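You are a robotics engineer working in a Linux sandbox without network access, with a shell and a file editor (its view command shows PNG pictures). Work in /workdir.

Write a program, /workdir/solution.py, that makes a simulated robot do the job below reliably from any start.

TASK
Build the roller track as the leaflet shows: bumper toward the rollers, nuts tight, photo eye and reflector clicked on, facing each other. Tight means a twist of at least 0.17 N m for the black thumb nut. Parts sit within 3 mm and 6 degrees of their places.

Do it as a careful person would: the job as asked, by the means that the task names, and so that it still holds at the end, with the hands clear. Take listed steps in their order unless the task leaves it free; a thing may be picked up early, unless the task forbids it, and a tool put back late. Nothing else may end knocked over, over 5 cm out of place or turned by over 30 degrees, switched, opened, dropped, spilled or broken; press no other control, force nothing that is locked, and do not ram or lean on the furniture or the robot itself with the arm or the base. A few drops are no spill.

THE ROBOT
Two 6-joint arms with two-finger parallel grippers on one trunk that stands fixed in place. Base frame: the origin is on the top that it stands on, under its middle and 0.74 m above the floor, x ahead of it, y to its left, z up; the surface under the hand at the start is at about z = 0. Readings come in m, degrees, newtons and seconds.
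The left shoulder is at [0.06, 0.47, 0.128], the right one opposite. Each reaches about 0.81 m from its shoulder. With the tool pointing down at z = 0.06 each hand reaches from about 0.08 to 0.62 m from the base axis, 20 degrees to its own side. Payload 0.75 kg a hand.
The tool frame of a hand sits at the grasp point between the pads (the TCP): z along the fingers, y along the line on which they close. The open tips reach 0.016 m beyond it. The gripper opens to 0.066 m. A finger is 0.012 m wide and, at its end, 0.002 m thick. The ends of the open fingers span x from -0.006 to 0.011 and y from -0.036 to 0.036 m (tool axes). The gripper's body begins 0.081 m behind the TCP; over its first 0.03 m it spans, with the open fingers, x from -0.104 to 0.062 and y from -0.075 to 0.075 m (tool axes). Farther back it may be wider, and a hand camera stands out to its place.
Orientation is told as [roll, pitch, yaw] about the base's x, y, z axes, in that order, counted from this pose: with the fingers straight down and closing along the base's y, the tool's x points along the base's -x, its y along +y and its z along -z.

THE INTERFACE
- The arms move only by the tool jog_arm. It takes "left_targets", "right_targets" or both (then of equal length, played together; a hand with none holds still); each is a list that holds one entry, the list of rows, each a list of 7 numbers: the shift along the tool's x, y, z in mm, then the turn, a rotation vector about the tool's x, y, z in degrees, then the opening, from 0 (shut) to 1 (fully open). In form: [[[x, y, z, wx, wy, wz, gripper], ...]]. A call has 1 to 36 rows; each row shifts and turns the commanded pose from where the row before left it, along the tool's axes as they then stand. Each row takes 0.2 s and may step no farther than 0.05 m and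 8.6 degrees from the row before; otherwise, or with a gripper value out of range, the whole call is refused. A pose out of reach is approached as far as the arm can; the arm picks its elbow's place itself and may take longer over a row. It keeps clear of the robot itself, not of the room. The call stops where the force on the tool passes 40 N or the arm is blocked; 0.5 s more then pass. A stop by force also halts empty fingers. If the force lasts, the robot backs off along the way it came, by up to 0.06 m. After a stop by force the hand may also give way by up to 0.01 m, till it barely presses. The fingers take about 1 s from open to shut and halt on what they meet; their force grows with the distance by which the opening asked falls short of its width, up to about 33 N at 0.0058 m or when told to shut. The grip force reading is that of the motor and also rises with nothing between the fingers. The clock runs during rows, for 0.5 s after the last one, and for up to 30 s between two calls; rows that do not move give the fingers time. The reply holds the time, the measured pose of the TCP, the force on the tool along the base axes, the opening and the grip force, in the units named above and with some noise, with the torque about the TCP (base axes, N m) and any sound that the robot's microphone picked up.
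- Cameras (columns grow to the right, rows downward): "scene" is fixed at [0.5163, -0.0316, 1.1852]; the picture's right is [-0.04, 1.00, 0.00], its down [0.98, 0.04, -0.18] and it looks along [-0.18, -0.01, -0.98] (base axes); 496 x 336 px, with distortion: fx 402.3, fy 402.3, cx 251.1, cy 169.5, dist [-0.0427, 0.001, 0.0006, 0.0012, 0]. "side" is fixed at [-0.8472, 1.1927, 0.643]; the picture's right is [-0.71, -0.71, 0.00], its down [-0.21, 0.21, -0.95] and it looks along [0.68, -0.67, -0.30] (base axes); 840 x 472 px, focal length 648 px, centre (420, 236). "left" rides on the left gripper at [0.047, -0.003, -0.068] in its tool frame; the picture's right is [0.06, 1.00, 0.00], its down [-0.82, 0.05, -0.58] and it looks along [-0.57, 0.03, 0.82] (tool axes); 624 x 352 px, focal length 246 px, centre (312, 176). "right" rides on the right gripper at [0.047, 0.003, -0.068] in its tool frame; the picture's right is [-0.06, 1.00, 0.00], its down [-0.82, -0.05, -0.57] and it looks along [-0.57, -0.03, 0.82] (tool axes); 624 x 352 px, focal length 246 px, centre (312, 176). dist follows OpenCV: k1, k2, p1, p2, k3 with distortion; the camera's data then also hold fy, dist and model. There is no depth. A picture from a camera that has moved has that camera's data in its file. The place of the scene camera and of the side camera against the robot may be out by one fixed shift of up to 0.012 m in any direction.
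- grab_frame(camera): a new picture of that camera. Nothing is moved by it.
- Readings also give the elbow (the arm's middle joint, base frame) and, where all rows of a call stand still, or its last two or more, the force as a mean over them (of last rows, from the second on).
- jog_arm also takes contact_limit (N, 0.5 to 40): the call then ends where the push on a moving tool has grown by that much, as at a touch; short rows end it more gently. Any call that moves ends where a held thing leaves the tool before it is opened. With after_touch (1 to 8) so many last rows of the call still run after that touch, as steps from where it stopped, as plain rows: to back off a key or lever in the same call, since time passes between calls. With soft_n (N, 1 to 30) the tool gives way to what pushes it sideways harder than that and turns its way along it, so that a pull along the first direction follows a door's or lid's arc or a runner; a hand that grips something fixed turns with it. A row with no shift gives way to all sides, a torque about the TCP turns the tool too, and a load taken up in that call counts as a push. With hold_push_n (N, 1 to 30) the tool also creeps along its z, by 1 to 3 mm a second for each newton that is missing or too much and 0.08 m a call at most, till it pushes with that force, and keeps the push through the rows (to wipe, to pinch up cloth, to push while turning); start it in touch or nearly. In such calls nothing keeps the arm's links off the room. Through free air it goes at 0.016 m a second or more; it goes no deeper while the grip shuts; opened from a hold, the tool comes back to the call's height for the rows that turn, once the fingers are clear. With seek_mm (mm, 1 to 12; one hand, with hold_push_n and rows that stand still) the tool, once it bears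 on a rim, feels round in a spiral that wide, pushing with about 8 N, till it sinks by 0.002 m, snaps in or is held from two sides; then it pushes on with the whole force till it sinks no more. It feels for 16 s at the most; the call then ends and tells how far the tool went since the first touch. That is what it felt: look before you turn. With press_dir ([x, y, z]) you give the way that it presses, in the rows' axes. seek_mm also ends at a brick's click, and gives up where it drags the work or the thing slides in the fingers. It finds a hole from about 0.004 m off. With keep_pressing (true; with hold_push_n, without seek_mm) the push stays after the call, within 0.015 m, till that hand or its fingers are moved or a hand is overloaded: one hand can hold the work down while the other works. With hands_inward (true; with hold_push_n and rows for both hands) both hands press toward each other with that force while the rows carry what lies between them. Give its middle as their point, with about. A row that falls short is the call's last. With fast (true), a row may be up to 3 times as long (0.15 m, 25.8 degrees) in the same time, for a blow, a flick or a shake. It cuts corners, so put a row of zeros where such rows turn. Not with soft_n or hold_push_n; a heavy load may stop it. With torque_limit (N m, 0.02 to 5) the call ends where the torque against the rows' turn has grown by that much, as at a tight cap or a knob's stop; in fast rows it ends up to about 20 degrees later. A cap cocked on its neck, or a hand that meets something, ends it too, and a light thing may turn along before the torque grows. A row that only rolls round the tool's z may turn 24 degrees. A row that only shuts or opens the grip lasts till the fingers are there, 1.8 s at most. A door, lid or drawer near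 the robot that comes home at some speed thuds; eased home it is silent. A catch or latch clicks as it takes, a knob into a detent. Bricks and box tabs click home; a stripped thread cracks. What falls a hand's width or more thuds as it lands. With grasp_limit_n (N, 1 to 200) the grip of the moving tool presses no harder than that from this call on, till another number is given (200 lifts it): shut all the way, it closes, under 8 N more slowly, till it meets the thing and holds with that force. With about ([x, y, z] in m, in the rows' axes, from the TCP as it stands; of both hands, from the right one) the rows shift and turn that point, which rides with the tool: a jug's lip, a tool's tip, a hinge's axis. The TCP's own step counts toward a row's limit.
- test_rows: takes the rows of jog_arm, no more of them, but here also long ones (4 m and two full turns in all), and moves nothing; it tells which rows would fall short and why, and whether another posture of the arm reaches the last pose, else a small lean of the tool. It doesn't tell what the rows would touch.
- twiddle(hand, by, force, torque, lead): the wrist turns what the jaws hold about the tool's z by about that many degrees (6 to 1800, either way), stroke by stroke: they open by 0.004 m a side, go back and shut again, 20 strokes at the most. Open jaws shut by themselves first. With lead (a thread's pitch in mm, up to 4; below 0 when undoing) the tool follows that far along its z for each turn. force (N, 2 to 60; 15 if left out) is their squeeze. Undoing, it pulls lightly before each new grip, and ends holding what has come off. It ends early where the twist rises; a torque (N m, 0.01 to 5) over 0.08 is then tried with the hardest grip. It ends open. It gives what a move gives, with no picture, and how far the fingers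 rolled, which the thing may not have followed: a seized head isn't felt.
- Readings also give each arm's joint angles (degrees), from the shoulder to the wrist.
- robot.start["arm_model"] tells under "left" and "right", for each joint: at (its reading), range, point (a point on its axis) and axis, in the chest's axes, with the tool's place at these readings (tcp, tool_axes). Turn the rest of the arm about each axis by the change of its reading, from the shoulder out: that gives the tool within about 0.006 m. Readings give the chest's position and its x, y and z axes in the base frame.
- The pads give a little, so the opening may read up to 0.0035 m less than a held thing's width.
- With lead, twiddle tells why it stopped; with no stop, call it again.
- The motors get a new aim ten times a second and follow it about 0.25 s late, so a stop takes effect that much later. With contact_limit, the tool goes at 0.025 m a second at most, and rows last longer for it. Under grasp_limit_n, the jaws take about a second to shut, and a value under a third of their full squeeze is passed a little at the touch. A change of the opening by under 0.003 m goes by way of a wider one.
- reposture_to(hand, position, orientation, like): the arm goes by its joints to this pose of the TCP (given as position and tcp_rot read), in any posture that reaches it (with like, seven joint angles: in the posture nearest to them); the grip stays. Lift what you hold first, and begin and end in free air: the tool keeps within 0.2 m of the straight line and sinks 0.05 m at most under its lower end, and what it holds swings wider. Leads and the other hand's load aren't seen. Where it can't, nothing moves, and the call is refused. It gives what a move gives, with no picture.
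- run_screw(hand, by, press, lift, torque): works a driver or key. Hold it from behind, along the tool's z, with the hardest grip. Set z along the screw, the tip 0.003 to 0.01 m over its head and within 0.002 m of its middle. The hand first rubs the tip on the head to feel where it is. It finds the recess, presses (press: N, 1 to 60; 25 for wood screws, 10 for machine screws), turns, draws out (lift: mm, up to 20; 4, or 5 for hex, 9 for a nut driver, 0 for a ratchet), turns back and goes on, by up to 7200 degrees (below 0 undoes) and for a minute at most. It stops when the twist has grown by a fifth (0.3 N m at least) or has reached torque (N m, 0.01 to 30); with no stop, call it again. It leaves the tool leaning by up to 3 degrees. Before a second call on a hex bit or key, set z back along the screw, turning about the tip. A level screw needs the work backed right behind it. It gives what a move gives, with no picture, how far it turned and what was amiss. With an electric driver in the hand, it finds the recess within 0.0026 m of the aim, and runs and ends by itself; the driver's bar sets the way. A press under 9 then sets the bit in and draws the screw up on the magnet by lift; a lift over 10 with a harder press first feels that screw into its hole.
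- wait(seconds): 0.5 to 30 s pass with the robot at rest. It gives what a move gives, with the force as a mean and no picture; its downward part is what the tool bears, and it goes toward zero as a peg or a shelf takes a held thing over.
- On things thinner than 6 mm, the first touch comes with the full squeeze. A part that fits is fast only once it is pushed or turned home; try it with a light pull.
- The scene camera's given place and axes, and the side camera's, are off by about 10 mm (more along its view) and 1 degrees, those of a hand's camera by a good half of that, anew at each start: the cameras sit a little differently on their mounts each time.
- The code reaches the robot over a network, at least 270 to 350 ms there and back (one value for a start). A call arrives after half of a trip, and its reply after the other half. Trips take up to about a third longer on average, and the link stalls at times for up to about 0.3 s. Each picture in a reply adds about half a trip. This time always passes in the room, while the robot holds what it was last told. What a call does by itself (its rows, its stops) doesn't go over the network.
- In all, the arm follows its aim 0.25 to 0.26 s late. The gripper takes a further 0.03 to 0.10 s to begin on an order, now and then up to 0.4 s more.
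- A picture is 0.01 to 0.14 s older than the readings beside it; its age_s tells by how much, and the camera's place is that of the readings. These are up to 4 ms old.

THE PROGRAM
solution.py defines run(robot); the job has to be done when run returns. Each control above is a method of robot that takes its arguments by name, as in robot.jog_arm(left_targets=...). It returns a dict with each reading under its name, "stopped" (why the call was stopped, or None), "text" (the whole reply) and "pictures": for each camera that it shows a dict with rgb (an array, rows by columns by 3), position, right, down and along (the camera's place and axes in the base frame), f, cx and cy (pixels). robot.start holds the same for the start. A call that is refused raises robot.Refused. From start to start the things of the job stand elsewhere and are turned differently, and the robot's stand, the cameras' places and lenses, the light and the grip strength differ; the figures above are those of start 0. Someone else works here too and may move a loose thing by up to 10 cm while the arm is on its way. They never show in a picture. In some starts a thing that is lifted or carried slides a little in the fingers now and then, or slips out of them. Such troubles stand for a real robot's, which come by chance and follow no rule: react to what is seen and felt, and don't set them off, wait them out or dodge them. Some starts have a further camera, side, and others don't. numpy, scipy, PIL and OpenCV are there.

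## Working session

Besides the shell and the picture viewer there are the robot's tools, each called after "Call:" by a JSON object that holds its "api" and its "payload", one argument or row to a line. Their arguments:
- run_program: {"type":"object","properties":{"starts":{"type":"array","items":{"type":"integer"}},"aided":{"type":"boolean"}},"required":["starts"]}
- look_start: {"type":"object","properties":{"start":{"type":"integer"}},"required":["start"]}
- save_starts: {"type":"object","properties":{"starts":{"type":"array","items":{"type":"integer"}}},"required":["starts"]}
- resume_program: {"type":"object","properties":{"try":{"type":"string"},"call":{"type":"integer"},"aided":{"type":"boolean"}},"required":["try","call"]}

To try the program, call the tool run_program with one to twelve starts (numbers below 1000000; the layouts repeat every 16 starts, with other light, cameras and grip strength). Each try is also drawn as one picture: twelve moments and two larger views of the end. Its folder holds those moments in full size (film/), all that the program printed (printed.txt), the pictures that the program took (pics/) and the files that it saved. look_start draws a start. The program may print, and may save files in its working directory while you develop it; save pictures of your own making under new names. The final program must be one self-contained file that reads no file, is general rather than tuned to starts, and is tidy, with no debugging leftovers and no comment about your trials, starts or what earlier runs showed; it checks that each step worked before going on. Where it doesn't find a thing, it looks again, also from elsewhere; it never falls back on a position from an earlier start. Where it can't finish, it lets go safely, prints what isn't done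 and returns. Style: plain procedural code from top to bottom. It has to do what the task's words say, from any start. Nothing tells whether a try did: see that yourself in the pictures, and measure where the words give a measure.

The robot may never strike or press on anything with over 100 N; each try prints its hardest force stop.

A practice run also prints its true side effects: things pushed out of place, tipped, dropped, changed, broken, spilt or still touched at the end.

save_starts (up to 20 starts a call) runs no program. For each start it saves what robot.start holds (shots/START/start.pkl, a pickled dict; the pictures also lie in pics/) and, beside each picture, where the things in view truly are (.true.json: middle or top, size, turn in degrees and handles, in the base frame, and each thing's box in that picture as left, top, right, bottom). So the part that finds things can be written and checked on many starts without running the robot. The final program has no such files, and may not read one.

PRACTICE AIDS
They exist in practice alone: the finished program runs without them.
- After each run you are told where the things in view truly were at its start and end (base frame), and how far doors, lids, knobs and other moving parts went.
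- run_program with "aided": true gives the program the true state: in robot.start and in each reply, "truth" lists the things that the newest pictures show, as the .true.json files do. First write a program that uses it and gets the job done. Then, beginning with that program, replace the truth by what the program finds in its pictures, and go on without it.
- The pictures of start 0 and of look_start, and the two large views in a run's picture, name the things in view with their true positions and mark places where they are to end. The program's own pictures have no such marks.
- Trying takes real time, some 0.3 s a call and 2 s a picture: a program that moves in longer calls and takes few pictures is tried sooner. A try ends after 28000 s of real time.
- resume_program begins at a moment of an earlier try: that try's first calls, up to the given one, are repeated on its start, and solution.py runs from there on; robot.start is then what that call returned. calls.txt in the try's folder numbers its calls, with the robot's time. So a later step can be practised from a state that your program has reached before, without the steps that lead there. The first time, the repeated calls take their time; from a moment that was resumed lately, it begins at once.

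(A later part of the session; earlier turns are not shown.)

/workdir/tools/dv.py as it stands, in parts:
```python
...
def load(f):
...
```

View /workdir/v/a.png

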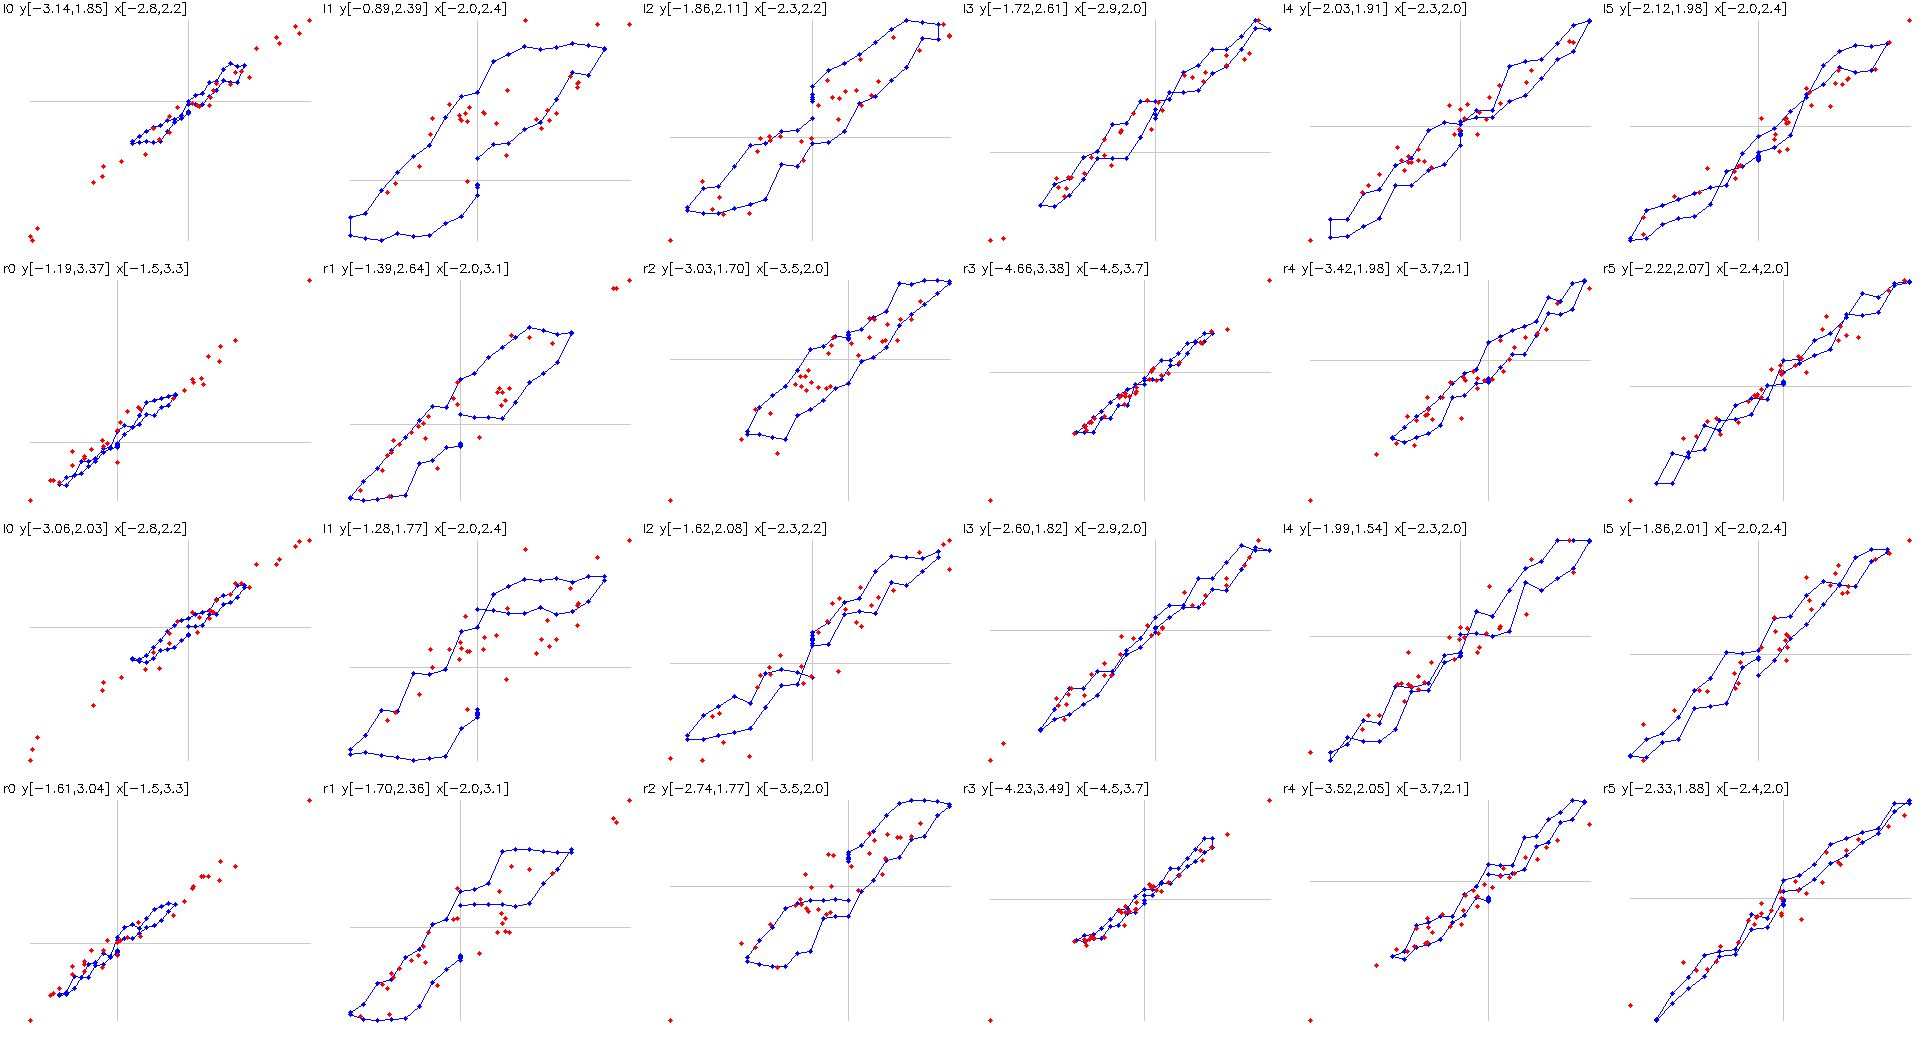

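```bash
cd /workdir; python3 - <<'E'
import pickle,numpy as np
np.set_printoptions(precision=2,suppress=True,linewidth=170)
R=pickle.load(open('runs/005_start4/rec.pkl','rb'))
for r in [r for r in R if r[0]=='left'][:52]: print(round(r[1],1),r[2],r[3]-r[2],r[4])
E
```

```text
3.7 [ 0.  0. -0.  0.  0.  0.] [-0.07  0.33  0.33  0.67  0.1  -0.49] [-6.3, 9.5, -2.6]
4.8 [ 0.12  0.25 -0.25  0.25  0.25  0.25] [-0.2   0.3   0.37  0.93 -0.1  -0.64] [-5.9, 10.6, -2.8]
5.8 [ 0.25  0.5  -0.5   0.5   0.5   0.5 ] [-0.32  0.05  0.59  0.69 -0.33 -0.68] [-5.6, 7.5, -3.1]
6.9 [ 0.38  0.75 -0.75  0.75  0.75  0.75] [-0.26  0.01  0.64  0.47 -0.3  -0.15] [-6.9, 10.0, -3.1]
8.0 [ 0.5  1.  -1.   1.   1.   1. ] [-0.24 -0.14  0.85  0.55 -0.45 -0.21] [-5.8, 9.1, -2.7]
9.1 [ 0.62  1.25 -1.25  1.25  1.25  1.25] [-0.15 -0.04  0.72  0.44 -0.38 -0.16] [-7.1, 9.3, -3.8]
10.2 [ 0.75  1.5  -1.5   1.5   1.5   1.5 ] [-0.32  0.11  0.6   0.53 -0.3  -0.5 ] [-7.9, 10.3, -3.2]
11.3 [ 0.88  1.75 -1.75  1.75  1.75  1.75] [-0.44 -0.18  0.81  0.7  -0.41 -0.71] [-7.0, 10.0, -2.6]
12.3 [ 1.  2. -2.  2.  2.  2.] [-0.2  -0.05  0.73  0.42 -0.12 -0.47] [-7.0, 9.2, -3.1]
13.4 [ 1.  2. -2.  2.  2.  2.] [-0.19 -0.03  0.68  0.42 -0.09 -0.46] [-5.9, 10.0, -3.4]
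14.4 [ 0.88  1.75 -1.75  1.75  1.75  1.75] [-0.08  0.26  0.37  0.86  0.05 -0.26] [-2.9, 3.0, 1.1]
15.4 [ 0.75  1.5  -1.5   1.5   1.5   1.5 ] [ 0.12  0.55  0.13  0.78 -0.01  0.  ] [2.3, -3.2, 2.3]
16.5 [ 0.62  1.25 -1.25  1.25  1.25  1.25] [ 0.11  0.74 -0.05  0.79 -0.04  0.15] [4.8, -6.1, 1.7]
17.5 [ 0.5  1.  -1.   1.   1.   1. ] [-0.04  0.96 -0.21  1.03  0.16  0.13] [6.3, -7.9, 2.8]
18.5 [ 0.38  0.75 -0.75  0.75  0.75  0.75] [ 0.05  1.25 -0.37  0.96  0.33 -0.21] [7.3, -8.1, 1.5]
19.6 [ 0.25  0.5  -0.5   0.5   0.5   0.5 ] [-0.08  1.39  0.01  1.08 -0.22 -0.22] [9.3, -12.1, 1.0]
20.7 [ 0.12  0.25 -0.25  0.25  0.25  0.25] [ 0.01  1.53 -0.29  0.79  0.04 -0.3 ] [9.1, -10.9, 0.5]
21.8 [ 0.  0. -0.  0.  0.  0.] [-0.    1.31 -0.11  1.02  0.03 -0.19] [7.5, -12.2, 0.4]
22.8 [-0.12 -0.25  0.25 -0.25 -0.25 -0.25] [-0.2   1.51 -0.35  1.26  0.32 -0.26] [7.9, -10.8, 1.0]
23.8 [-0.25 -0.5   0.5  -0.5  -0.5  -0.5 ] [-0.16  1.45 -0.4   1.07  0.42 -0.61] [9.1, -12.5, 1.5]
24.9 [-0.38 -0.75  0.75 -0.75 -0.75 -0.75] [-0.07  1.27 -0.14  1.3   0.19 -0.4 ] [8.5, -11.7, 1.3]
25.9 [-0.5 -1.   1.  -1.  -1.  -1. ] [-0.05  1.36 -0.26  1.02  0.29 -0.25] [9.0, -11.7, 2.4]
26.9 [-0.62 -1.25  1.25 -1.25 -1.25 -1.25] [ 0.04  1.36 -0.23  1.15  0.12 -0.11] [8.6, -12.5, 1.9]
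28.0 [-0.75 -1.5   1.5  -1.5  -1.5  -1.5 ] [ 0.07  1.36 -0.24  0.98  0.31  0.03] [7.9, -11.8, 1.0]
29.0 [-0.88 -1.75  1.75 -1.75 -1.75 -1.75] [0.08 1.26 0.03 1.12 0.09 0.19] [8.5, -11.7, 1.7]
30.1 [-1. -2.  2. -2. -2. -2.] [ 0.09  1.45 -0.24  0.96  0.34 -0.08] [8.6, -11.7, 1.5]
31.1 [-1. -2.  2. -2. -2. -2.] [ 0.05  1.19  0.03  0.95  0.02 -0.12] [7.5, -11.4, 1.7]
32.2 [-0.88 -1.75  1.75 -1.75 -1.75 -1.75] [-0.05  0.88  0.32  0.7  -0.21 -0.34] [6.3, -9.6, 0.9]
33.2 [-0.75 -1.5   1.5  -1.5  -1.5  -1.5 ] [-0.17  0.61  0.61  0.66 -0.29 -0.33] [0.2, 1.0, -2.4]
34.2 [-0.62 -1.25  1.25 -1.25 -1.25 -1.25] [-0.31  0.46  0.7   0.72 -0.39 -0.47] [-2.5, 3.2, -4.0]
35.3 [-0.5 -1.   1.  -1.  -1.  -1. ] [-0.4   0.16  0.7   0.89 -0.06 -0.68] [-4.5, 7.1, -3.9]
36.3 [-0.38 -0.75  0.75 -0.75 -0.75 -0.75] [-0.3  -0.07  0.74  0.63 -0.31 -0.7 ] [-6.8, 9.1, -3.3]
37.4 [-0.25 -0.5   0.5  -0.5  -0.5  -0.5 ] [-0.22 -0.14  0.82  0.39 -0.28 -0.35] [-7.6, 10.0, -3.7]
38.4 [-0.12 -0.25  0.25 -0.25 -0.25 -0.25] [-0.26 -0.29  0.95  0.56 -0.43 -0.5 ] [-7.0, 8.4, -2.4]
39.5 [ 0.  0. -0.  0.  0.  0.] [-0.28 -0.22  0.91  0.84 -0.34 -0.54] [-6.8, 9.3, -3.1]
40.6 [0. 0. 0. 0. 0. 0.] [-0.23 -0.1   0.77  0.75 -0.12 -0.57] [-6.7, 9.0, -2.5]
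41.6 [0. 0. 0. 0. 0. 0.] [-0.23 -0.07  0.71  0.75 -0.09 -0.57] [-5.9, 8.4, -2.9]
42.6 [0. 0. 0. 0. 0. 0.] [-0.27 -0.06  0.67  0.85 -0.07 -0.63] [-5.8, 7.2, -2.9]
43.7 [0. 0. 0. 0. 0. 0.] [-0.27 -0.1   0.71  0.85 -0.17 -0.62] [-5.3, 7.9, -2.0]
44.7 [0. 0. 0. 0. 0. 0.] [-0.26 -0.07  0.67  0.85 -0.16 -0.62] [-5.0, 6.9, -2.1]
45.8 [0. 0. 0. 0. 0. 0.] [-0.25 -0.07  0.64  0.85 -0.13 -0.61] [-4.8, 6.3, -2.1]
46.9 [ 0.15 -0.16  0.77  0.13 -0.64  0.43] [-0.24  0.15 -0.21  0.7   0.22 -0.28] [1.3, -1.3, 3.8]
48.0 [ 1.56  1.14 -0.84 -1.52 -0.75  0.05] [-0.11 -0.23  0.83  1.03  0.1   0.1 ] [-6.6, 8.4, -1.2]
49.0 [-2.79 -0.26 -1.5  -0.88 -0.65 -0.38] [-0.35  1.17  0.4   0.83  0.04 -0.46] [-1.6, 2.2, -5.6]
50.0 [ 0.49  1.25 -0.15  1.64 -0.8   0.42] [-0.09 -0.24 -0.27  0.31  0.26 -0.29] [1.0, -0.1, 4.9]
51.0 [ 1.08  0.11 -0.89 -1.11 -0.55  0.26] [-0.55  0.89  0.63  1.01 -0.08 -0.42] [0.3, -1.5, -3.0]
52.0 [-1.21 -0.25 -0.19  0.65  0.26  0.43] [-0.15  1.15  0.11  0.84 -0.39 -0.37] [7.1, -10.5, -0.3]
53.1 [-0.78 -0.16  0.94  1.79 -1.51  1.82] [-0.43  1.04 -0.2   0.82  0.33 -0.76] [6.0, -9.9, 1.8]
54.1 [ 1.62  0.94  0.32 -0.38  1.75  2.35] [-0.3  -0.03  0.39  1.15 -0.24 -0.37] [-1.2, 4.3, -0.9]
55.2 [ 2.16  1.58  0.43 -1.45 -0.01  0.79] [-0.32 -0.12  0.27  0.95  0.31 -0.16] [-3.3, 3.7, 1.5]
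56.3 [-1.55  0.47  0.52  0.84 -1.42 -0.79] [-0.16  0.86  0.31  0.57  0.37  0.01] [1.9, -2.5, -0.5]
57.5 [-0.52 -1.4   2.09 -0.6   0.39 -0.31] [-0.35  1.22 -0.05  1.03 -0.28 -0.45] [7.2, -10.9, -0.4]
```

```bash
cd /workdir && ls . src dev tools runs && cat src/a_geo.py src/b_shapes.py
```

```text
.:
dev
pics
runs
shots
solution.py
src
start0
tools
v

dev:
bed.pkl
bed.py
e1.py
e2.py
e3.py
fing.py
kin.pkl
kin.py
kin2.py
kin3.py
x0.py

runs:
002_start0
003_start0
004_start13
004_start15
004_start3
004_start4
005_start13
005_start4

src:
a_geo.py
b_shapes.py
c_see.py

tools:
dv.py
grid.py
plot.py
sheet.py
tr.py
up.py
"""Builds the roller track: strips, rollers, end stop, guide rails, nuts, photo eye and reflector.

Lengths are in mm and poses are 4 x 4 matrices. The readings of the arms are degrees off, so every
grip and every fit is aimed by matching the edges of a model of the part to a hand camera's picture.
"""
import cv2
import numpy as np
from scipy.optimize import least_squares
from scipy.spatial import ConvexHull
from scipy.spatial.transform import Rotation

cv2.setNumThreads(1)
X, Y, Z = np.eye(3)


# ---------------------------------------------------------------- poses

def pose(shift=(0, 0, 0), turn=(0, 0, 0)):
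    """Pose from a shift and a rotation vector in degrees."""
    T = np.eye(4)
    T[:3, :3] = cv2.Rodrigues(np.radians(np.array(turn, float)))[0]
    T[:3, 3] = shift
    return T


def step(v):
    return pose(v[:3], v[3:])


def unstep(T):
    return np.r_[T[:3, 3], np.degrees(Rotation.from_matrix(T[:3, :3]).as_rotvec())]


def frame(x, z, origin):
    """Pose with the given z axis, and with its x axis as near to x as can be."""
    z = unit(z)
    y = unit(np.cross(z, x))
    T = np.eye(4)
    T[:3] = np.c_[np.cross(y, z), y, z, origin]
    return T


def inv(T):
    out = np.eye(4)
    out[:3, :3] = T[:3, :3].T
    out[:3, 3] = -T[:3, :3].T @ T[:3, 3]
    return out


def carry(T, points):
    return np.asarray(points, float) @ T[:3, :3].T + T[:3, 3]


def norm(v):
    return np.linalg.norm(v, axis=-1)


def unit(v):
    return np.asarray(v, float) / (norm(v)[..., None] + 1e-12)


def angle(a, b):
    return np.degrees(np.arccos(np.clip(unit(a) @ unit(b), -1, 1)))


def heading(v):
    return np.degrees(np.arctan2(v[1], v[0]))


def shifted(T, by):
    return pose(by) @ T


def turned(T, turn, about):
    return pose(about, turn) @ pose(-np.asarray(about, float)) @ T


# ---------------------------------------------------------------- shapes
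# A shape holds points on its edges (place, tangent and the normals of the two faces that meet there),
# tubes, whose outline depends on the view, and convex solids, which hide what lies behind them.

def solid(corners):
    corners = np.array(corners, float)
    planes = np.unique(ConvexHull(corners).equations.round(4), axis=0)
    return dict(edges=[], tubes=[], solids=[(corners, planes)])


def edge(a, b, n1, n2, gap=2.0):
    a, b = np.array(a, float), np.array(b, float)
    count = max(1, int(norm(b - a) / gap + 0.37))
    places = a + np.outer((np.arange(count) + 0.5) / count, b - a)
    return dict(edges=[np.c_[places, np.tile(np.r_[unit(b - a), n1, n2], (count, 1))]], tubes=[], solids=[])


def join(*shapes):
    return {key: [item for shape in shapes for item in shape[key]] for key in ('edges', 'tubes', 'solids')}


def moved(shape, T):
    R = T[:3, :3]
    return dict(edges=[np.c_[carry(T, e[:, :3]), (e[:, 3:].reshape(-1, 3) @ R.T).reshape(-1, 9)] for e in shape['edges']],
                tubes=[(carry(T, a), carry(T, b), r) for a, b, r in shape['tubes']],
                solids=[(carry(T, corners), planes @ inv(T)) for corners, planes in shape['solids']])


def prism(profile, y0, y1, foot=True):
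    """Edges of a profile, given counterclockwise in x and z, drawn out along y."""
    points = [np.array([x, 0.0, z]) for x, z in profile]
    sides = list(zip(points, points[1:] + points[:1]))
    normals = [unit(np.cross(Y, b - a)) for a, b in sides]
    pieces = []
    for i, (a, b) in enumerate(sides):
        if foot or normals[i][2] > -0.9:
            pieces += [edge(a + y * Y, b + y * Y, normals[i], side * Y) for y, side in ((y0, -1), (y1, 1))]
        if foot or min(normals[i][2], normals[i - 1][2]) > -0.9:
            pieces.append(edge(a + y0 * Y, a + y1 * Y, normals[i], normals[i - 1]))
    return join(*pieces)


def block(xs, ys, zs):
    return solid([(x, y, z) for x in xs for y in ys for z in zs])


def box(xs, ys, zs, foot=True):
    (x0, x1), (y0, y1), (z0, z1) = sorted(xs), sorted(ys), sorted(zs)
    return join(prism([(x0, z0), (x1, z0), (x1, z1), (x0, z1)], y0, y1, foot), block(xs, ys, zs))


def ring(x, y, z, radius, up=1, outer=1):
    turn = np.linspace(0, 2 * np.pi, int(8 + 3.3 * radius), endpoint=False)
    out = np.c_[np.cos(turn), np.sin(turn), 0 * turn]
    points = np.c_[[x, y, z] + radius * out, np.cross(Z, out), np.tile(up * Z, (len(out), 1)), out if outer else 0 * out]
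    return dict(edges=[points], tubes=[], solids=[])


def cylinder(x, y, radius, z0, z1, foot=True):
    turn = np.linspace(0, 2 * np.pi, 12, endpoint=False)
    body = solid([(x + radius * np.cos(t), y + radius * np.sin(t), z) for t in turn for z in (z0, z1)])
    body['tubes'] = [(np.array([x, y, z0], float), np.array([x, y, z1], float), radius)]
    return join(body, ring(x, y, z1, radius), *([ring(x, y, z0, radius, -1)] if foot else []))


def finger_solids(opening):
    """The fingers and the gripper's front in the tool's frame."""
    blade = [(8.4, 0, 16), (-1.2, 0, 16), (8.4, 1.9, 16), (-1.2, 1.9, 16), (-32, 8.6, -68), (-32, 38, -68),
             (19.5, 25.6, -38.8), (18.5, 5.6, -38.8), (19.5, 38, -68), (18.5, 8.6, -68)]
    root = [(x, y, z) for x, z in ((15, -37), (22, -44), (26, -49), (27.5, -54), (27, -75), (15, -75)) for y in (6, 36)]
    return join(*(solid([(x, side * (opening / 2 + y), z) for x, y, z in part]) for part in (blade, root) for side in (-1, 1)))['solids']


def finger_edges(opening):
    lines = [((8.4, 0, 16), (-1.2, 0, 16), 0.8), ((-1.2, 0, 16), (-25.7, 6.8, -50.8), 2), ((8.4, 1.9, 16), (19.5, 25.6, -38.8), 2)]
    return join(*(edge(*[(x, side * (opening / 2 + y), z) for x, y, z in (a, b)], X, -Z, gap) for a, b, gap in lines for side in (-1, 1)))
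```

```bash
cd /workdir && cat src/c_see.py tools/dv.py dev/bed.py
```

```text
# ---------------------------------------------------------------- matching shapes to pictures

def prepare(raw):
    """A picture without distortion, with its camera's pose as read and its edge strengths."""
    rgb = np.ascontiguousarray(raw['rgb'])
    f, centre = raw['f'], np.array([raw['cx'], raw['cy']]) - 0.5
    if 'dist' in raw:
        given = np.array([[f, 0, centre[0]], [0, raw['fy'], centre[1]], [0, 0, 1]])
        rgb = cv2.undistort(rgb, given, np.array(raw['dist'], float), None, np.array([[f, 0, centre[0]], [0, f, centre[1]], [0, 0, 1]]))
    tone = cv2.GaussianBlur(np.sqrt(rgb.astype(np.float32) + 4), (0, 0), 0.6)
    du, dv = (cv2.Sobel(tone, cv2.CV_32F, a, 1 - a, ksize=3, scale=1 / 8) for a in (1, 0))
    grain = max(0.02, float(np.median(norm(du))))
    read = frame(np.array(raw['right'], float), np.array(raw['along'], float), np.array(raw['position']) * 1000)
    return dict(rgb=rgb, f=f, centre=centre, read=read, pose=read, du=du / grain, dv=dv / grain)


def project(pic, points):
    """Pixels of points given in the camera's frame."""
    return pic['centre'] + pic['f'] * points[..., :2] / np.maximum(points[..., 2:], 1)


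def sample(image, pixels):
    pixels = pixels.astype(np.float32)
    return cv2.remap(image, pixels[..., 0], pixels[..., 1], cv2.INTER_LINEAR)


def sample_points(image, pixels):
    padded = np.resize(pixels, (len(pixels) // 1000 + 1, 1000, 2))
    return sample(image, padded).reshape(-1, *image.shape[2:])[:len(pixels)]


def hidden(eye, points, solids, margin=0.0):
    """Which points lie behind or in one of the solids, as seen from the eye."""
    rays = points - eye
    length = norm(rays)
    rays = rays / length[:, None]
    out = np.zeros(len(points), bool)
    for corners, planes in solids:
        middle = corners.mean(0) - eye
        along = rays @ middle
        near = np.flatnonzero((middle @ middle - along ** 2 < (norm(corners - middle - eye).max() + 3) ** 2) & ~out)
        if len(near):
            slope = rays[near] @ planes[:, :3].T + 1e-9
            cross = -(planes[:, :3] @ eye + planes[:, 3] - margin) / slope
            enter = np.where(slope < 0, cross, 0).max(1)
            leave = np.where(slope > 0, cross, np.inf).min(1)
            out[near] = enter < np.minimum(leave, length[near])
    return out


def outline(pic, shape, T, others=(), gap=2.5):
    """Points and tangents, in the shape's frame, of the edges that the picture shows when the shape is at T."""
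    view = inv(pic['pose']) @ T
    eye = inv(view)[:3, 3]
    edges = np.vstack(shape['edges'])
    sight = unit(eye - edges[:, :3])
    facing = np.maximum((sight * edges[:, 6:9]).sum(1), (sight * edges[:, 9:]).sum(1))
    found = [edges[(facing > 0.03) & (np.abs((sight * edges[:, 3:6]).sum(1)) < 0.97), :6]]
    for a, b, radius in shape['tubes']:
        axis = unit(b - a)
        out = eye - a - axis * ((eye - a) @ axis)
        if norm(out) > 2 * radius:
            near = radius / norm(out)
            for side in (-1, 1):
                rim = radius * (near * unit(out) + side * np.sqrt(1 - near ** 2) * np.cross(axis, unit(out)))
                found.append(edge(a + rim, b + rim, Z, Z)['edges'][0][:, :6])
    found = np.vstack(found)
    seen = carry(view, found[:, :3])
    pixels = project(pic, seen)
    ahead = project(pic, seen + found[:, 3:] @ view[:3, :3].T) - pixels
    keep = (seen[:, 2] > 20) & (pixels > 3).all(1) & (pixels < np.array(pic['rgb'].shape[1::-1]) - 4).all(1)
    spacing = norm(ahead) * 2 / gap
    keep &= (np.arange(len(found)) * 0.618) % 1 < spacing
    found = found[keep]
    points = carry(T, found[:, :3])
    eye = pic['pose'][:3, 3]
    keep = ~hidden(eye, points, moved(dict(shape, edges=[], tubes=[]), T)['solids'] + list(others), -0.3)
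    keep &= ~hidden(np.zeros(3), carry(inv(pic['pose']), points), pic.get('fingers', ()), pic.get('margin', 0.6))
    return found[keep]


def linearise(pic, T, found):
    """Pixels and normals of edge points, and how the pixels move with a small step of the shape in its own frame."""
    view = inv(pic['pose']) @ T
    R = view[:3, :3]
    seen = carry(view, found[:, :3])
    pixels = project(pic, seen)
    lens = np.zeros((len(seen), 2, 3))
    lens[:, 0, 0] = lens[:, 1, 1] = 1
    lens[:, :, 2] = -seen[:, :2] / seen[:, 2:]
    lens = (lens * (pic['f'] / seen[:, 2])[:, None, None]) @ R
    tangent = unit(np.einsum('nij,nj->ni', lens, found[:, 3:]))
    moves = np.concatenate([lens, np.radians(np.cross(found[:, None, :3], lens))], 2)
    return pixels, tangent[:, ::-1] * [1, -1], moves


def edge_field(pic):
    """For each of 12 directions of the normal and each pixel: the nearest edge pixel that has such a normal."""
    if 'field' not in pic:
        uu, uv, vv = (cv2.blur((pic[a] * pic[b]).sum(2), (2, 2), anchor=(0, 0)) for a, b in (('du', 'du'), ('du', 'dv'), ('dv', 'dv')))
        uu, uv, vv = (cv2.blur(m, (2, 2), anchor=(1, 1)) for m in (uu, uv, vv))
        turn = 0.5 * np.arctan2(2 * uv, uu - vv)
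        strength = np.sqrt((pic['du'] ** 2 + pic['dv'] ** 2).sum(2))
        v, u = np.nonzero(strength > 4)
        at, turn, top = np.c_[u, v].astype(np.float32), turn[v, u], strength[v, u]
        normal = np.c_[np.cos(turn), np.sin(turn)]
        before, after = (sample_points(strength, at + k * normal) for k in (-1, 1))
        ridge = (top >= before) & (top > after)
        at = at + normal * (0.5 * (before - after) / np.minimum(before - 2 * top + after, -1e-6))[:, None]
        field = []
        for k in range(12):
            mine = ridge & (np.cos(2 * (turn - k * np.pi / 12)) > 0.83)
            blank = np.ones(strength.shape, np.uint8)
            blank[v[mine], u[mine]] = 0
            labels = cv2.distanceTransformWithLabels(blank, cv2.DIST_L2, 3, labelType=cv2.DIST_LABEL_PIXEL)[1]
            field.append(np.r_[-1e3, at[mine, 0] + 1j * at[mine, 1]].astype(np.complex64)[labels * mine.any()])
        pic['field'] = np.array(field)
    return pic['field']


def telling(normals, moves, spread):
    """Weights that let the few points which alone fix some direction count as much as the many on long edges."""
    J = np.einsum('ni,nij->nj', normals, moves) @ spread
    share = np.ones(len(J))
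    for _ in range(3):
        share = np.sqrt(share * ((J @ np.linalg.inv((J.T * share) @ J / len(J) + 0.3 * np.eye(J.shape[1]))) * J).sum(1) + 1e-9)
        share = np.minimum(share / share.mean(), 4)
    return share / share.mean()


def search(pic, pixels, normals, moves, spread, tries):
    """Likely steps of the shape, best first: many random steps within the spread are each drawn to the nearest edges."""
    share = telling(normals, moves, spread).cumsum()
    pick = np.searchsorted(share, (np.arange(150) + 0.5) / 150 * share[-1])
    pixels, normals, moves = pixels[pick] @ [1, 1j], normals[pick] @ [1, 1j], moves[pick] @ spread
    field = edge_field(pic)
    height, width = field.shape[1:]
    layer = (np.angle(normals) * 12 / np.pi).round().astype(int) % 12 * height * width
    moves = (moves[:, 0] + 1j * moves[:, 1]).astype(np.complex64)
    pixels, normals = pixels.astype(np.complex64), normals.astype(np.complex64).conj()
    J = (moves * normals[:, None]).real
    free = J.shape[1]
    pairs = (J[:, :, None] * J[:, None, :]).reshape(len(J), -1)
    wide = float(np.sqrt((J ** 2).sum(1).mean()))
    steps = np.random.default_rng(0).normal(size=(int(np.clip(40 * wide, 60, 900)), free)).astype(np.float32) * 1.2
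    steps[0] = 0
    for soft in (5, 4, 3, 3, 2, 2, 1.5, 1.5, 1, 1, 1):
        soft = min(soft, max(1, 0.6 * wide))
        at = pixels + steps @ moves.T
        way = field.ravel()[layer + (at.imag + 0.5).astype(int).clip(0, height - 1) * width + (at.real + 0.5).astype(int).clip(0, width - 1)] - at
        near = 1 / (1 + (way.real ** 2 + way.imag ** 2) / (2 * soft * soft))
        merit = near.mean(1) - 0.003 * (steps ** 2).sum(1)
        order = np.argsort(-merit)[:max(60, int(0.75 * len(steps)))]
        steps, trust, way = steps[order], near[order] ** 2 / (soft * soft), (way[order] * normals).real
        told = (trust @ pairs).reshape(-1, free, free) + np.eye(free, dtype=np.float32)
        steps = steps + np.float32(1.3) * np.linalg.solve(told, ((trust * way) @ J - steps)[..., None])[..., 0]
    chosen = steps[:1]
    for candidate in steps:
        if len(chosen) < tries and np.abs((chosen - candidate) @ J.T).max(1).min() > 1.5:
            chosen = np.vstack([chosen, candidate])
    return chosen @ spread.T


def nearest_edges(pic, pixels, normals, reach):
    """For each point, the way along its normal to the most likely edge, and how clear that edge is."""
    ways = np.arange(-reach - 1, reach + 1.1, 0.5)
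    line = pixels[:, None] + normals[:, None] * ways[:, None]
    du, dv = sample(pic['du'], line), sample(pic['dv'], line)
    nu, nv = normals[:, 0, None, None], normals[:, 1, None, None]
    across, along = norm(du * nu + dv * nv), norm(du * nv - dv * nu)
    clear = across ** 2 / (across ** 2 + 25) * (across ** 2 / (across ** 2 + along ** 2 + 1e-6)) ** 3
    peak = (across[:, 2:-2] >= across[:, 1:-3]) & (across[:, 2:-2] > across[:, 3:-1])
    best = (peak * clear[:, 2:-2] * np.exp(-(ways[2:-2] / reach) ** 2 * 1.5)).argmax(1) + 2
    rows = np.arange(len(best))
    before, top, after = (across[rows, best + k] for k in (-2, 0, 2))
    way = ways[best] + np.clip(0.5 * (before - after) / np.minimum(before - 2 * top + after, -1e-6), -0.5, 0.5)
    return way, clear[rows, best] * peak[rows, best - 2]


def settle(pic, T, found, origin, spread):
    """Refines a pose on the nearest edges. Gives it with the share of its outline that shows, and what the picture tells."""
    weight = np.linalg.inv(spread @ spread.T + 1e-6 * np.eye(6))
    for reach in (2.5, 2, 1.5):
        pixels, normals, moves = linearise(pic, T, found)
        way, clear = nearest_edges(pic, pixels, normals, reach)
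        J = np.einsum('ni,nij->nj', normals, moves)
        off, change = unstep(inv(origin) @ T), np.zeros(6)
        for _ in range(3):
            trust = clear / (1 + ((way - J @ change) / (0.4 * reach)) ** 2) ** 2 * min(1, 150 / len(J))
            told = (J.T * trust) @ J
            change = np.linalg.solve(told + weight, (J.T * trust) @ way - weight @ off)
        T = T @ step(change)
    off = off + change
    match = float(np.mean(telling(normals, moves, spread) * clear * np.exp(-((way - J @ change) / 0.9) ** 2)))
    return dict(pose=T, match=match, merit=match - 0.003 * off @ weight @ off, told=told, count=len(found))


def track(pic, shape, T, spread, others=(), tries=3):
    """Matches a shape to a picture, near the pose T. The columns of spread are the likely steps in the shape's frame."""
    best = dict(pose=T, match=0.0, merit=-1.0, told=np.zeros((6, 6)), count=0)
    found = outline(pic, shape, T, others)
    if len(found) < 8:
        return best
    for start in search(pic, *linearise(pic, T, found), spread, tries):
        start = T @ step(start)
        shown = outline(pic, shape, start, others)
        if len(shown) >= 8:
            best = max(best, settle(pic, start, shown, T, spread), key=lambda fit: fit['merit'])
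    return best
import os; os.environ['OPENBLAS_NUM_THREADS']='1'
import glob,pickle,sys,time,json
import numpy as np, cv2
np.set_printoptions(precision=2,suppress=True,linewidth=170)
for _f in sorted(glob.glob('/workdir/src/*.py')): exec(compile(open(_f).read(),_f,'exec'))
def draw(pic,items,s=2,gamma=0.7,others=()):
    im=cv2.resize((255*(pic['rgb']/255.)**gamma).astype(np.uint8),None,fx=s,fy=s,interpolation=cv2.INTER_CUBIC)
    for it in items:
        shape,T=it[:2]; col=it[2] if len(it)>2 else (255,0,0)
        f=outline(pic,shape,T,others)
        if len(f)==0: continue
        for p in project(pic,carry(inv(pic['pose'])@T,f[:,:3])):
            cv2.circle(im,tuple(int(v) for v in ((p+.5)*s-.5)*16),int(8*max(1,s/2)),col,-1,cv2.LINE_AA,4)
    return im
def label(im,t): cv2.putText(im,str(t),(4,14),0,0.5,(255,255,0),1); return im
def sheet(f,ims,c):
    h=max(i.shape[0] for i in ims); w=max(i.shape[1] for i in ims)
    W=np.zeros((h*((len(ims)+c-1)//c),w*c,3),np.uint8)
    for k,i in enumerate(ims): W[k//c*h:k//c*h+i.shape[0],k%c*w:k%c*w+i.shape[1]]=i
    cv2.imwrite(f,W[:,:,::-1])
MOUNT0={h:frame(np.array([s*.0600,.9982,0]),np.array([-.574,s*.0345,.818]),[47,-s*3,-68]) for h,s in(('left',1),('right',-1))}
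def rpy(a): return Rotation.from_euler('xyz',a,degrees=True).as_matrix()@np.diag([-1.,1,-1])
def stpose(st,h):
    T=np.eye(4); T[:3,:3]=rpy(st[h+'_tcp_rot']); T[:3,3]=np.array(st[h+'_position'])*1000; return T
def load(f):
    L=pickle.load(open(f,'rb')); P=[]; M={}
    for l in L:
        p=prepare(l['pic']); p.update(cam=l['cam'],tag=l['tag'],st=l['st'],truth=l.get('truth')); P.append(p)
        h=l['cam']
        if h in MOUNT0:
            p['opening']=l['st'][h+'_opening']*1000
            if h not in M:
                p['pose']=MOUNT0[h]
                b=max((track(p,finger_edges(p['opening']),pose((0,0,z)),np.diag([4,3,3,.4,.4,.4])) for z in(-10,-5,0,5,10)),key=lambda f:f['match'])
                M[h]=inv(b['pose'])@MOUNT0[h]; print(h,'mount',unstep(b['pose']),b['match'])
            p['mount']=M[h]; p['tool']=p['read']@inv(MOUNT0[h]); p['pose']=p['tool']@M[h]
            p['fingers']=moved(dict(edges=[],tubes=[],solids=finger_solids(p['opening'])),inv(M[h]))['solids']
    return P
def wspread(T,centre,mm,deg):
    "spread in shape frame for world-axis shifts and turns about centre"
    R=T[:3,:3].T; c=carry(inv(T),centre); S=np.zeros((6,6)); S[:3,:3]=R*mm; S[3:,3:]=R*deg; S[:3,3:]=np.radians(np.cross(c,S[3:,3:].T)).T; return S
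def shapefit(make,P0,pics,Ts,fixed=(),iters=4,reach=(3,2,2,1.5,1.5,1.5),others=None,sig=3):
    "joint fit of shape parameters and per-picture poses"
    p=dict(P0); K=[k for k in p if k not in fixed]; Ts=list(Ts)
    for it in range(iters):
        S=make(p); dS=[make(dict(p,**{k:p[k]+.002})) for k in K]
        H=np.zeros((len(K)+6*len(pics),)*2); g=np.zeros(len(H)); ms=[]
        for j,pic in enumerate(pics):
            f=outline(pic,S,Ts[j],others[j] if others else (),gap=1.5); px,n,mv=linearise(pic,Ts[j],f); way,cl=nearest_edges(pic,px,n,reach[it]); Jp=np.einsum('ni,nij->nj',n,mv)
            eye=carry(inv(Ts[j]),pic['pose'][:3,3])
            def allpts(S):
                o=[np.vstack(S['edges'])[:,:6]]
                for a,b,r in S['tubes']:
                    ax=unit(b-a); out=eye-a-ax*((eye-a)@ax); near=min(.9,r/norm(out))
                    for s in(-1,1):
                        rim=r*(near*unit(out)+s*np.sqrt(1-near**2)*np.cross(ax,unit(out))); o.append(edge(a+rim,b+rim,Z,Z)['edges'][0][:,:6])
                return np.vstack(o)
            A=allpts(S); from scipy.spatial import cKDTree; idx=cKDTree(A).query(f)[1]
            J=np.zeros((len(f),len(H))); J[:,len(K)+6*j:][:,:6]=Jp
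            for k,s in enumerate(dS):
                B=allpts(s)
                if len(B)==len(A): J[:,k]=((B-A)[idx,:3]*Jp[:,:3]).sum(1)/.002
            w=cl/(1+(way/(.4*reach[it]))**2)**2; H+=(J.T*w)@J; g+=(J.T*w)@way; ms.append(np.mean(cl*np.exp(-(way/.8)**2)))
        H[range(len(K)),range(len(K))]+=1/sig**2; H+=np.eye(len(H))*1e-3
        d=np.linalg.solve(H,g)
        for k,v in zip(K,d): p[k]+=v
        Ts=[T@step(v) for T,v in zip(Ts,d[len(K):].reshape(-1,6))]
    sd=np.sqrt(np.diag(np.linalg.inv(H)))
    print(' '.join(f'{k}={p[k]:.2f}({s:.2f})' for k,s in zip(K,sd)),np.array(ms))
    return p,Ts
exec(open('/workdir/tools/dv.py').read())
P=load('runs/003_start0/log.pkl')
P0={'x0': -150.0, 'x1': 177.0, 'w': 75.5, 't': 8, 'ry': 65,'rw':7, 'rz': 18, 'rx': 142.7,'rx0':-142.7, 'tx': 42.0, 'tw': 14.5,'ty':110,'tt':8, 'py': 98.0, 'pz': 36.9,'pr':7.4, 'pinz': 45.6,'pinr':3.5, 'sx0': 151.5, 'sx1': 173.4, 'sy0': 59.3, 'sy1': 75.5, 'sz': 42.0,'g0':158.5,'g1':166.5,'gy':69,'hx':105,'hz':66,'hr':3,'z0':0}
def bed(p):
    globals().update({'_'+k:v for k,v in p.items()})
    o=[box((_x0,_x1),(-_w,_w),(_z0,_t))]
    for s in(-1,1):
        o+=[box((_rx0,_rx),(s*(_ry-_rw),s*(_ry+_rw)),(_t,_rz),False),box((_tx-_tw,_tx+_tw),(s*_w,s*_ty),(_z0,_tt)),cylinder(_tx,s*_py,_pr,_tt,_pz),cylinder(_tx,s*_py,_pinr,_pz,_pinz)]
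        o+=[cylinder(k*_hx,s*_ry,_hr,_rz,_hz) for k in(-1,1)]
        pr=[(_sx0,_sy0),(_g0,_sy0),(_g0,_gy),(_g1,_gy),(_g1,_sy0),(_sx1,_sy0),(_sx1,_sy1),(_sx0,_sy1)]
        if s<0: pr=[(x,-y) for x,y in pr[::-1]]
        o+=[moved(prism(pr,-_sz,-_t),pose(turn=(-90,0,0))),block((_sx0,_g0),(s*_sy0,s*_sy1),(_t,_sz)),block((_g1,_sx1),(s*_sy0,s*_sy1),(_t,_sz)),block((_g0,_g1),(s*_gy,s*_sy1),(_t,_sz))]
    return join(*o)
if __name__=='__main__':
    B=pose((335,-7,0),(0,0,9))@pose((-13.5,0,0)); S=bed(P0)
    idx=[0,1,2,3,4,5,6,7,8,9,10,25,26,27]; Ts=[]
    for i in idx:
        p=P[i]; t=time.time(); T=B
        if p['cam']=='left': T=shifted(turned(B,(0,-4,0),p['tool'][:3,3]),(-5,-5,0))
        f=track(p,S,T,wspread(T,p['tool'][:3,3],6,2.5),tries=8); f=track(p,S,f['pose'],wspread(T,p['tool'][:3,3],3,1),tries=4); Ts.append(f['pose']); print(i,round(f['match'],2),f['count'],round(time.time()-t,2))
    p,Ts=shapefit(bed,P0,[P[i] for i in idx],Ts,fixed=('hx','hz'),iters=6)
    for i,T in zip(idx,Ts):
        tool=P[i]['tool']; true=B@inv(T)@tool; print(i,tool[:3,3],true[:3,3]-tool[:3,3],unstep(true@inv(tool))[3:],P[i]['st'][P[i]['cam']+'_joint angles'])
    S=bed(p); sheet('v/a.png',[label(draw(P[i],[(S,T)],1),i) for i,T in zip(idx,Ts) if i in (0,2,4,8,9,10)],3)
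    pickle.dump((p,idx,Ts),open('dev/bed.pkl','wb'))
```

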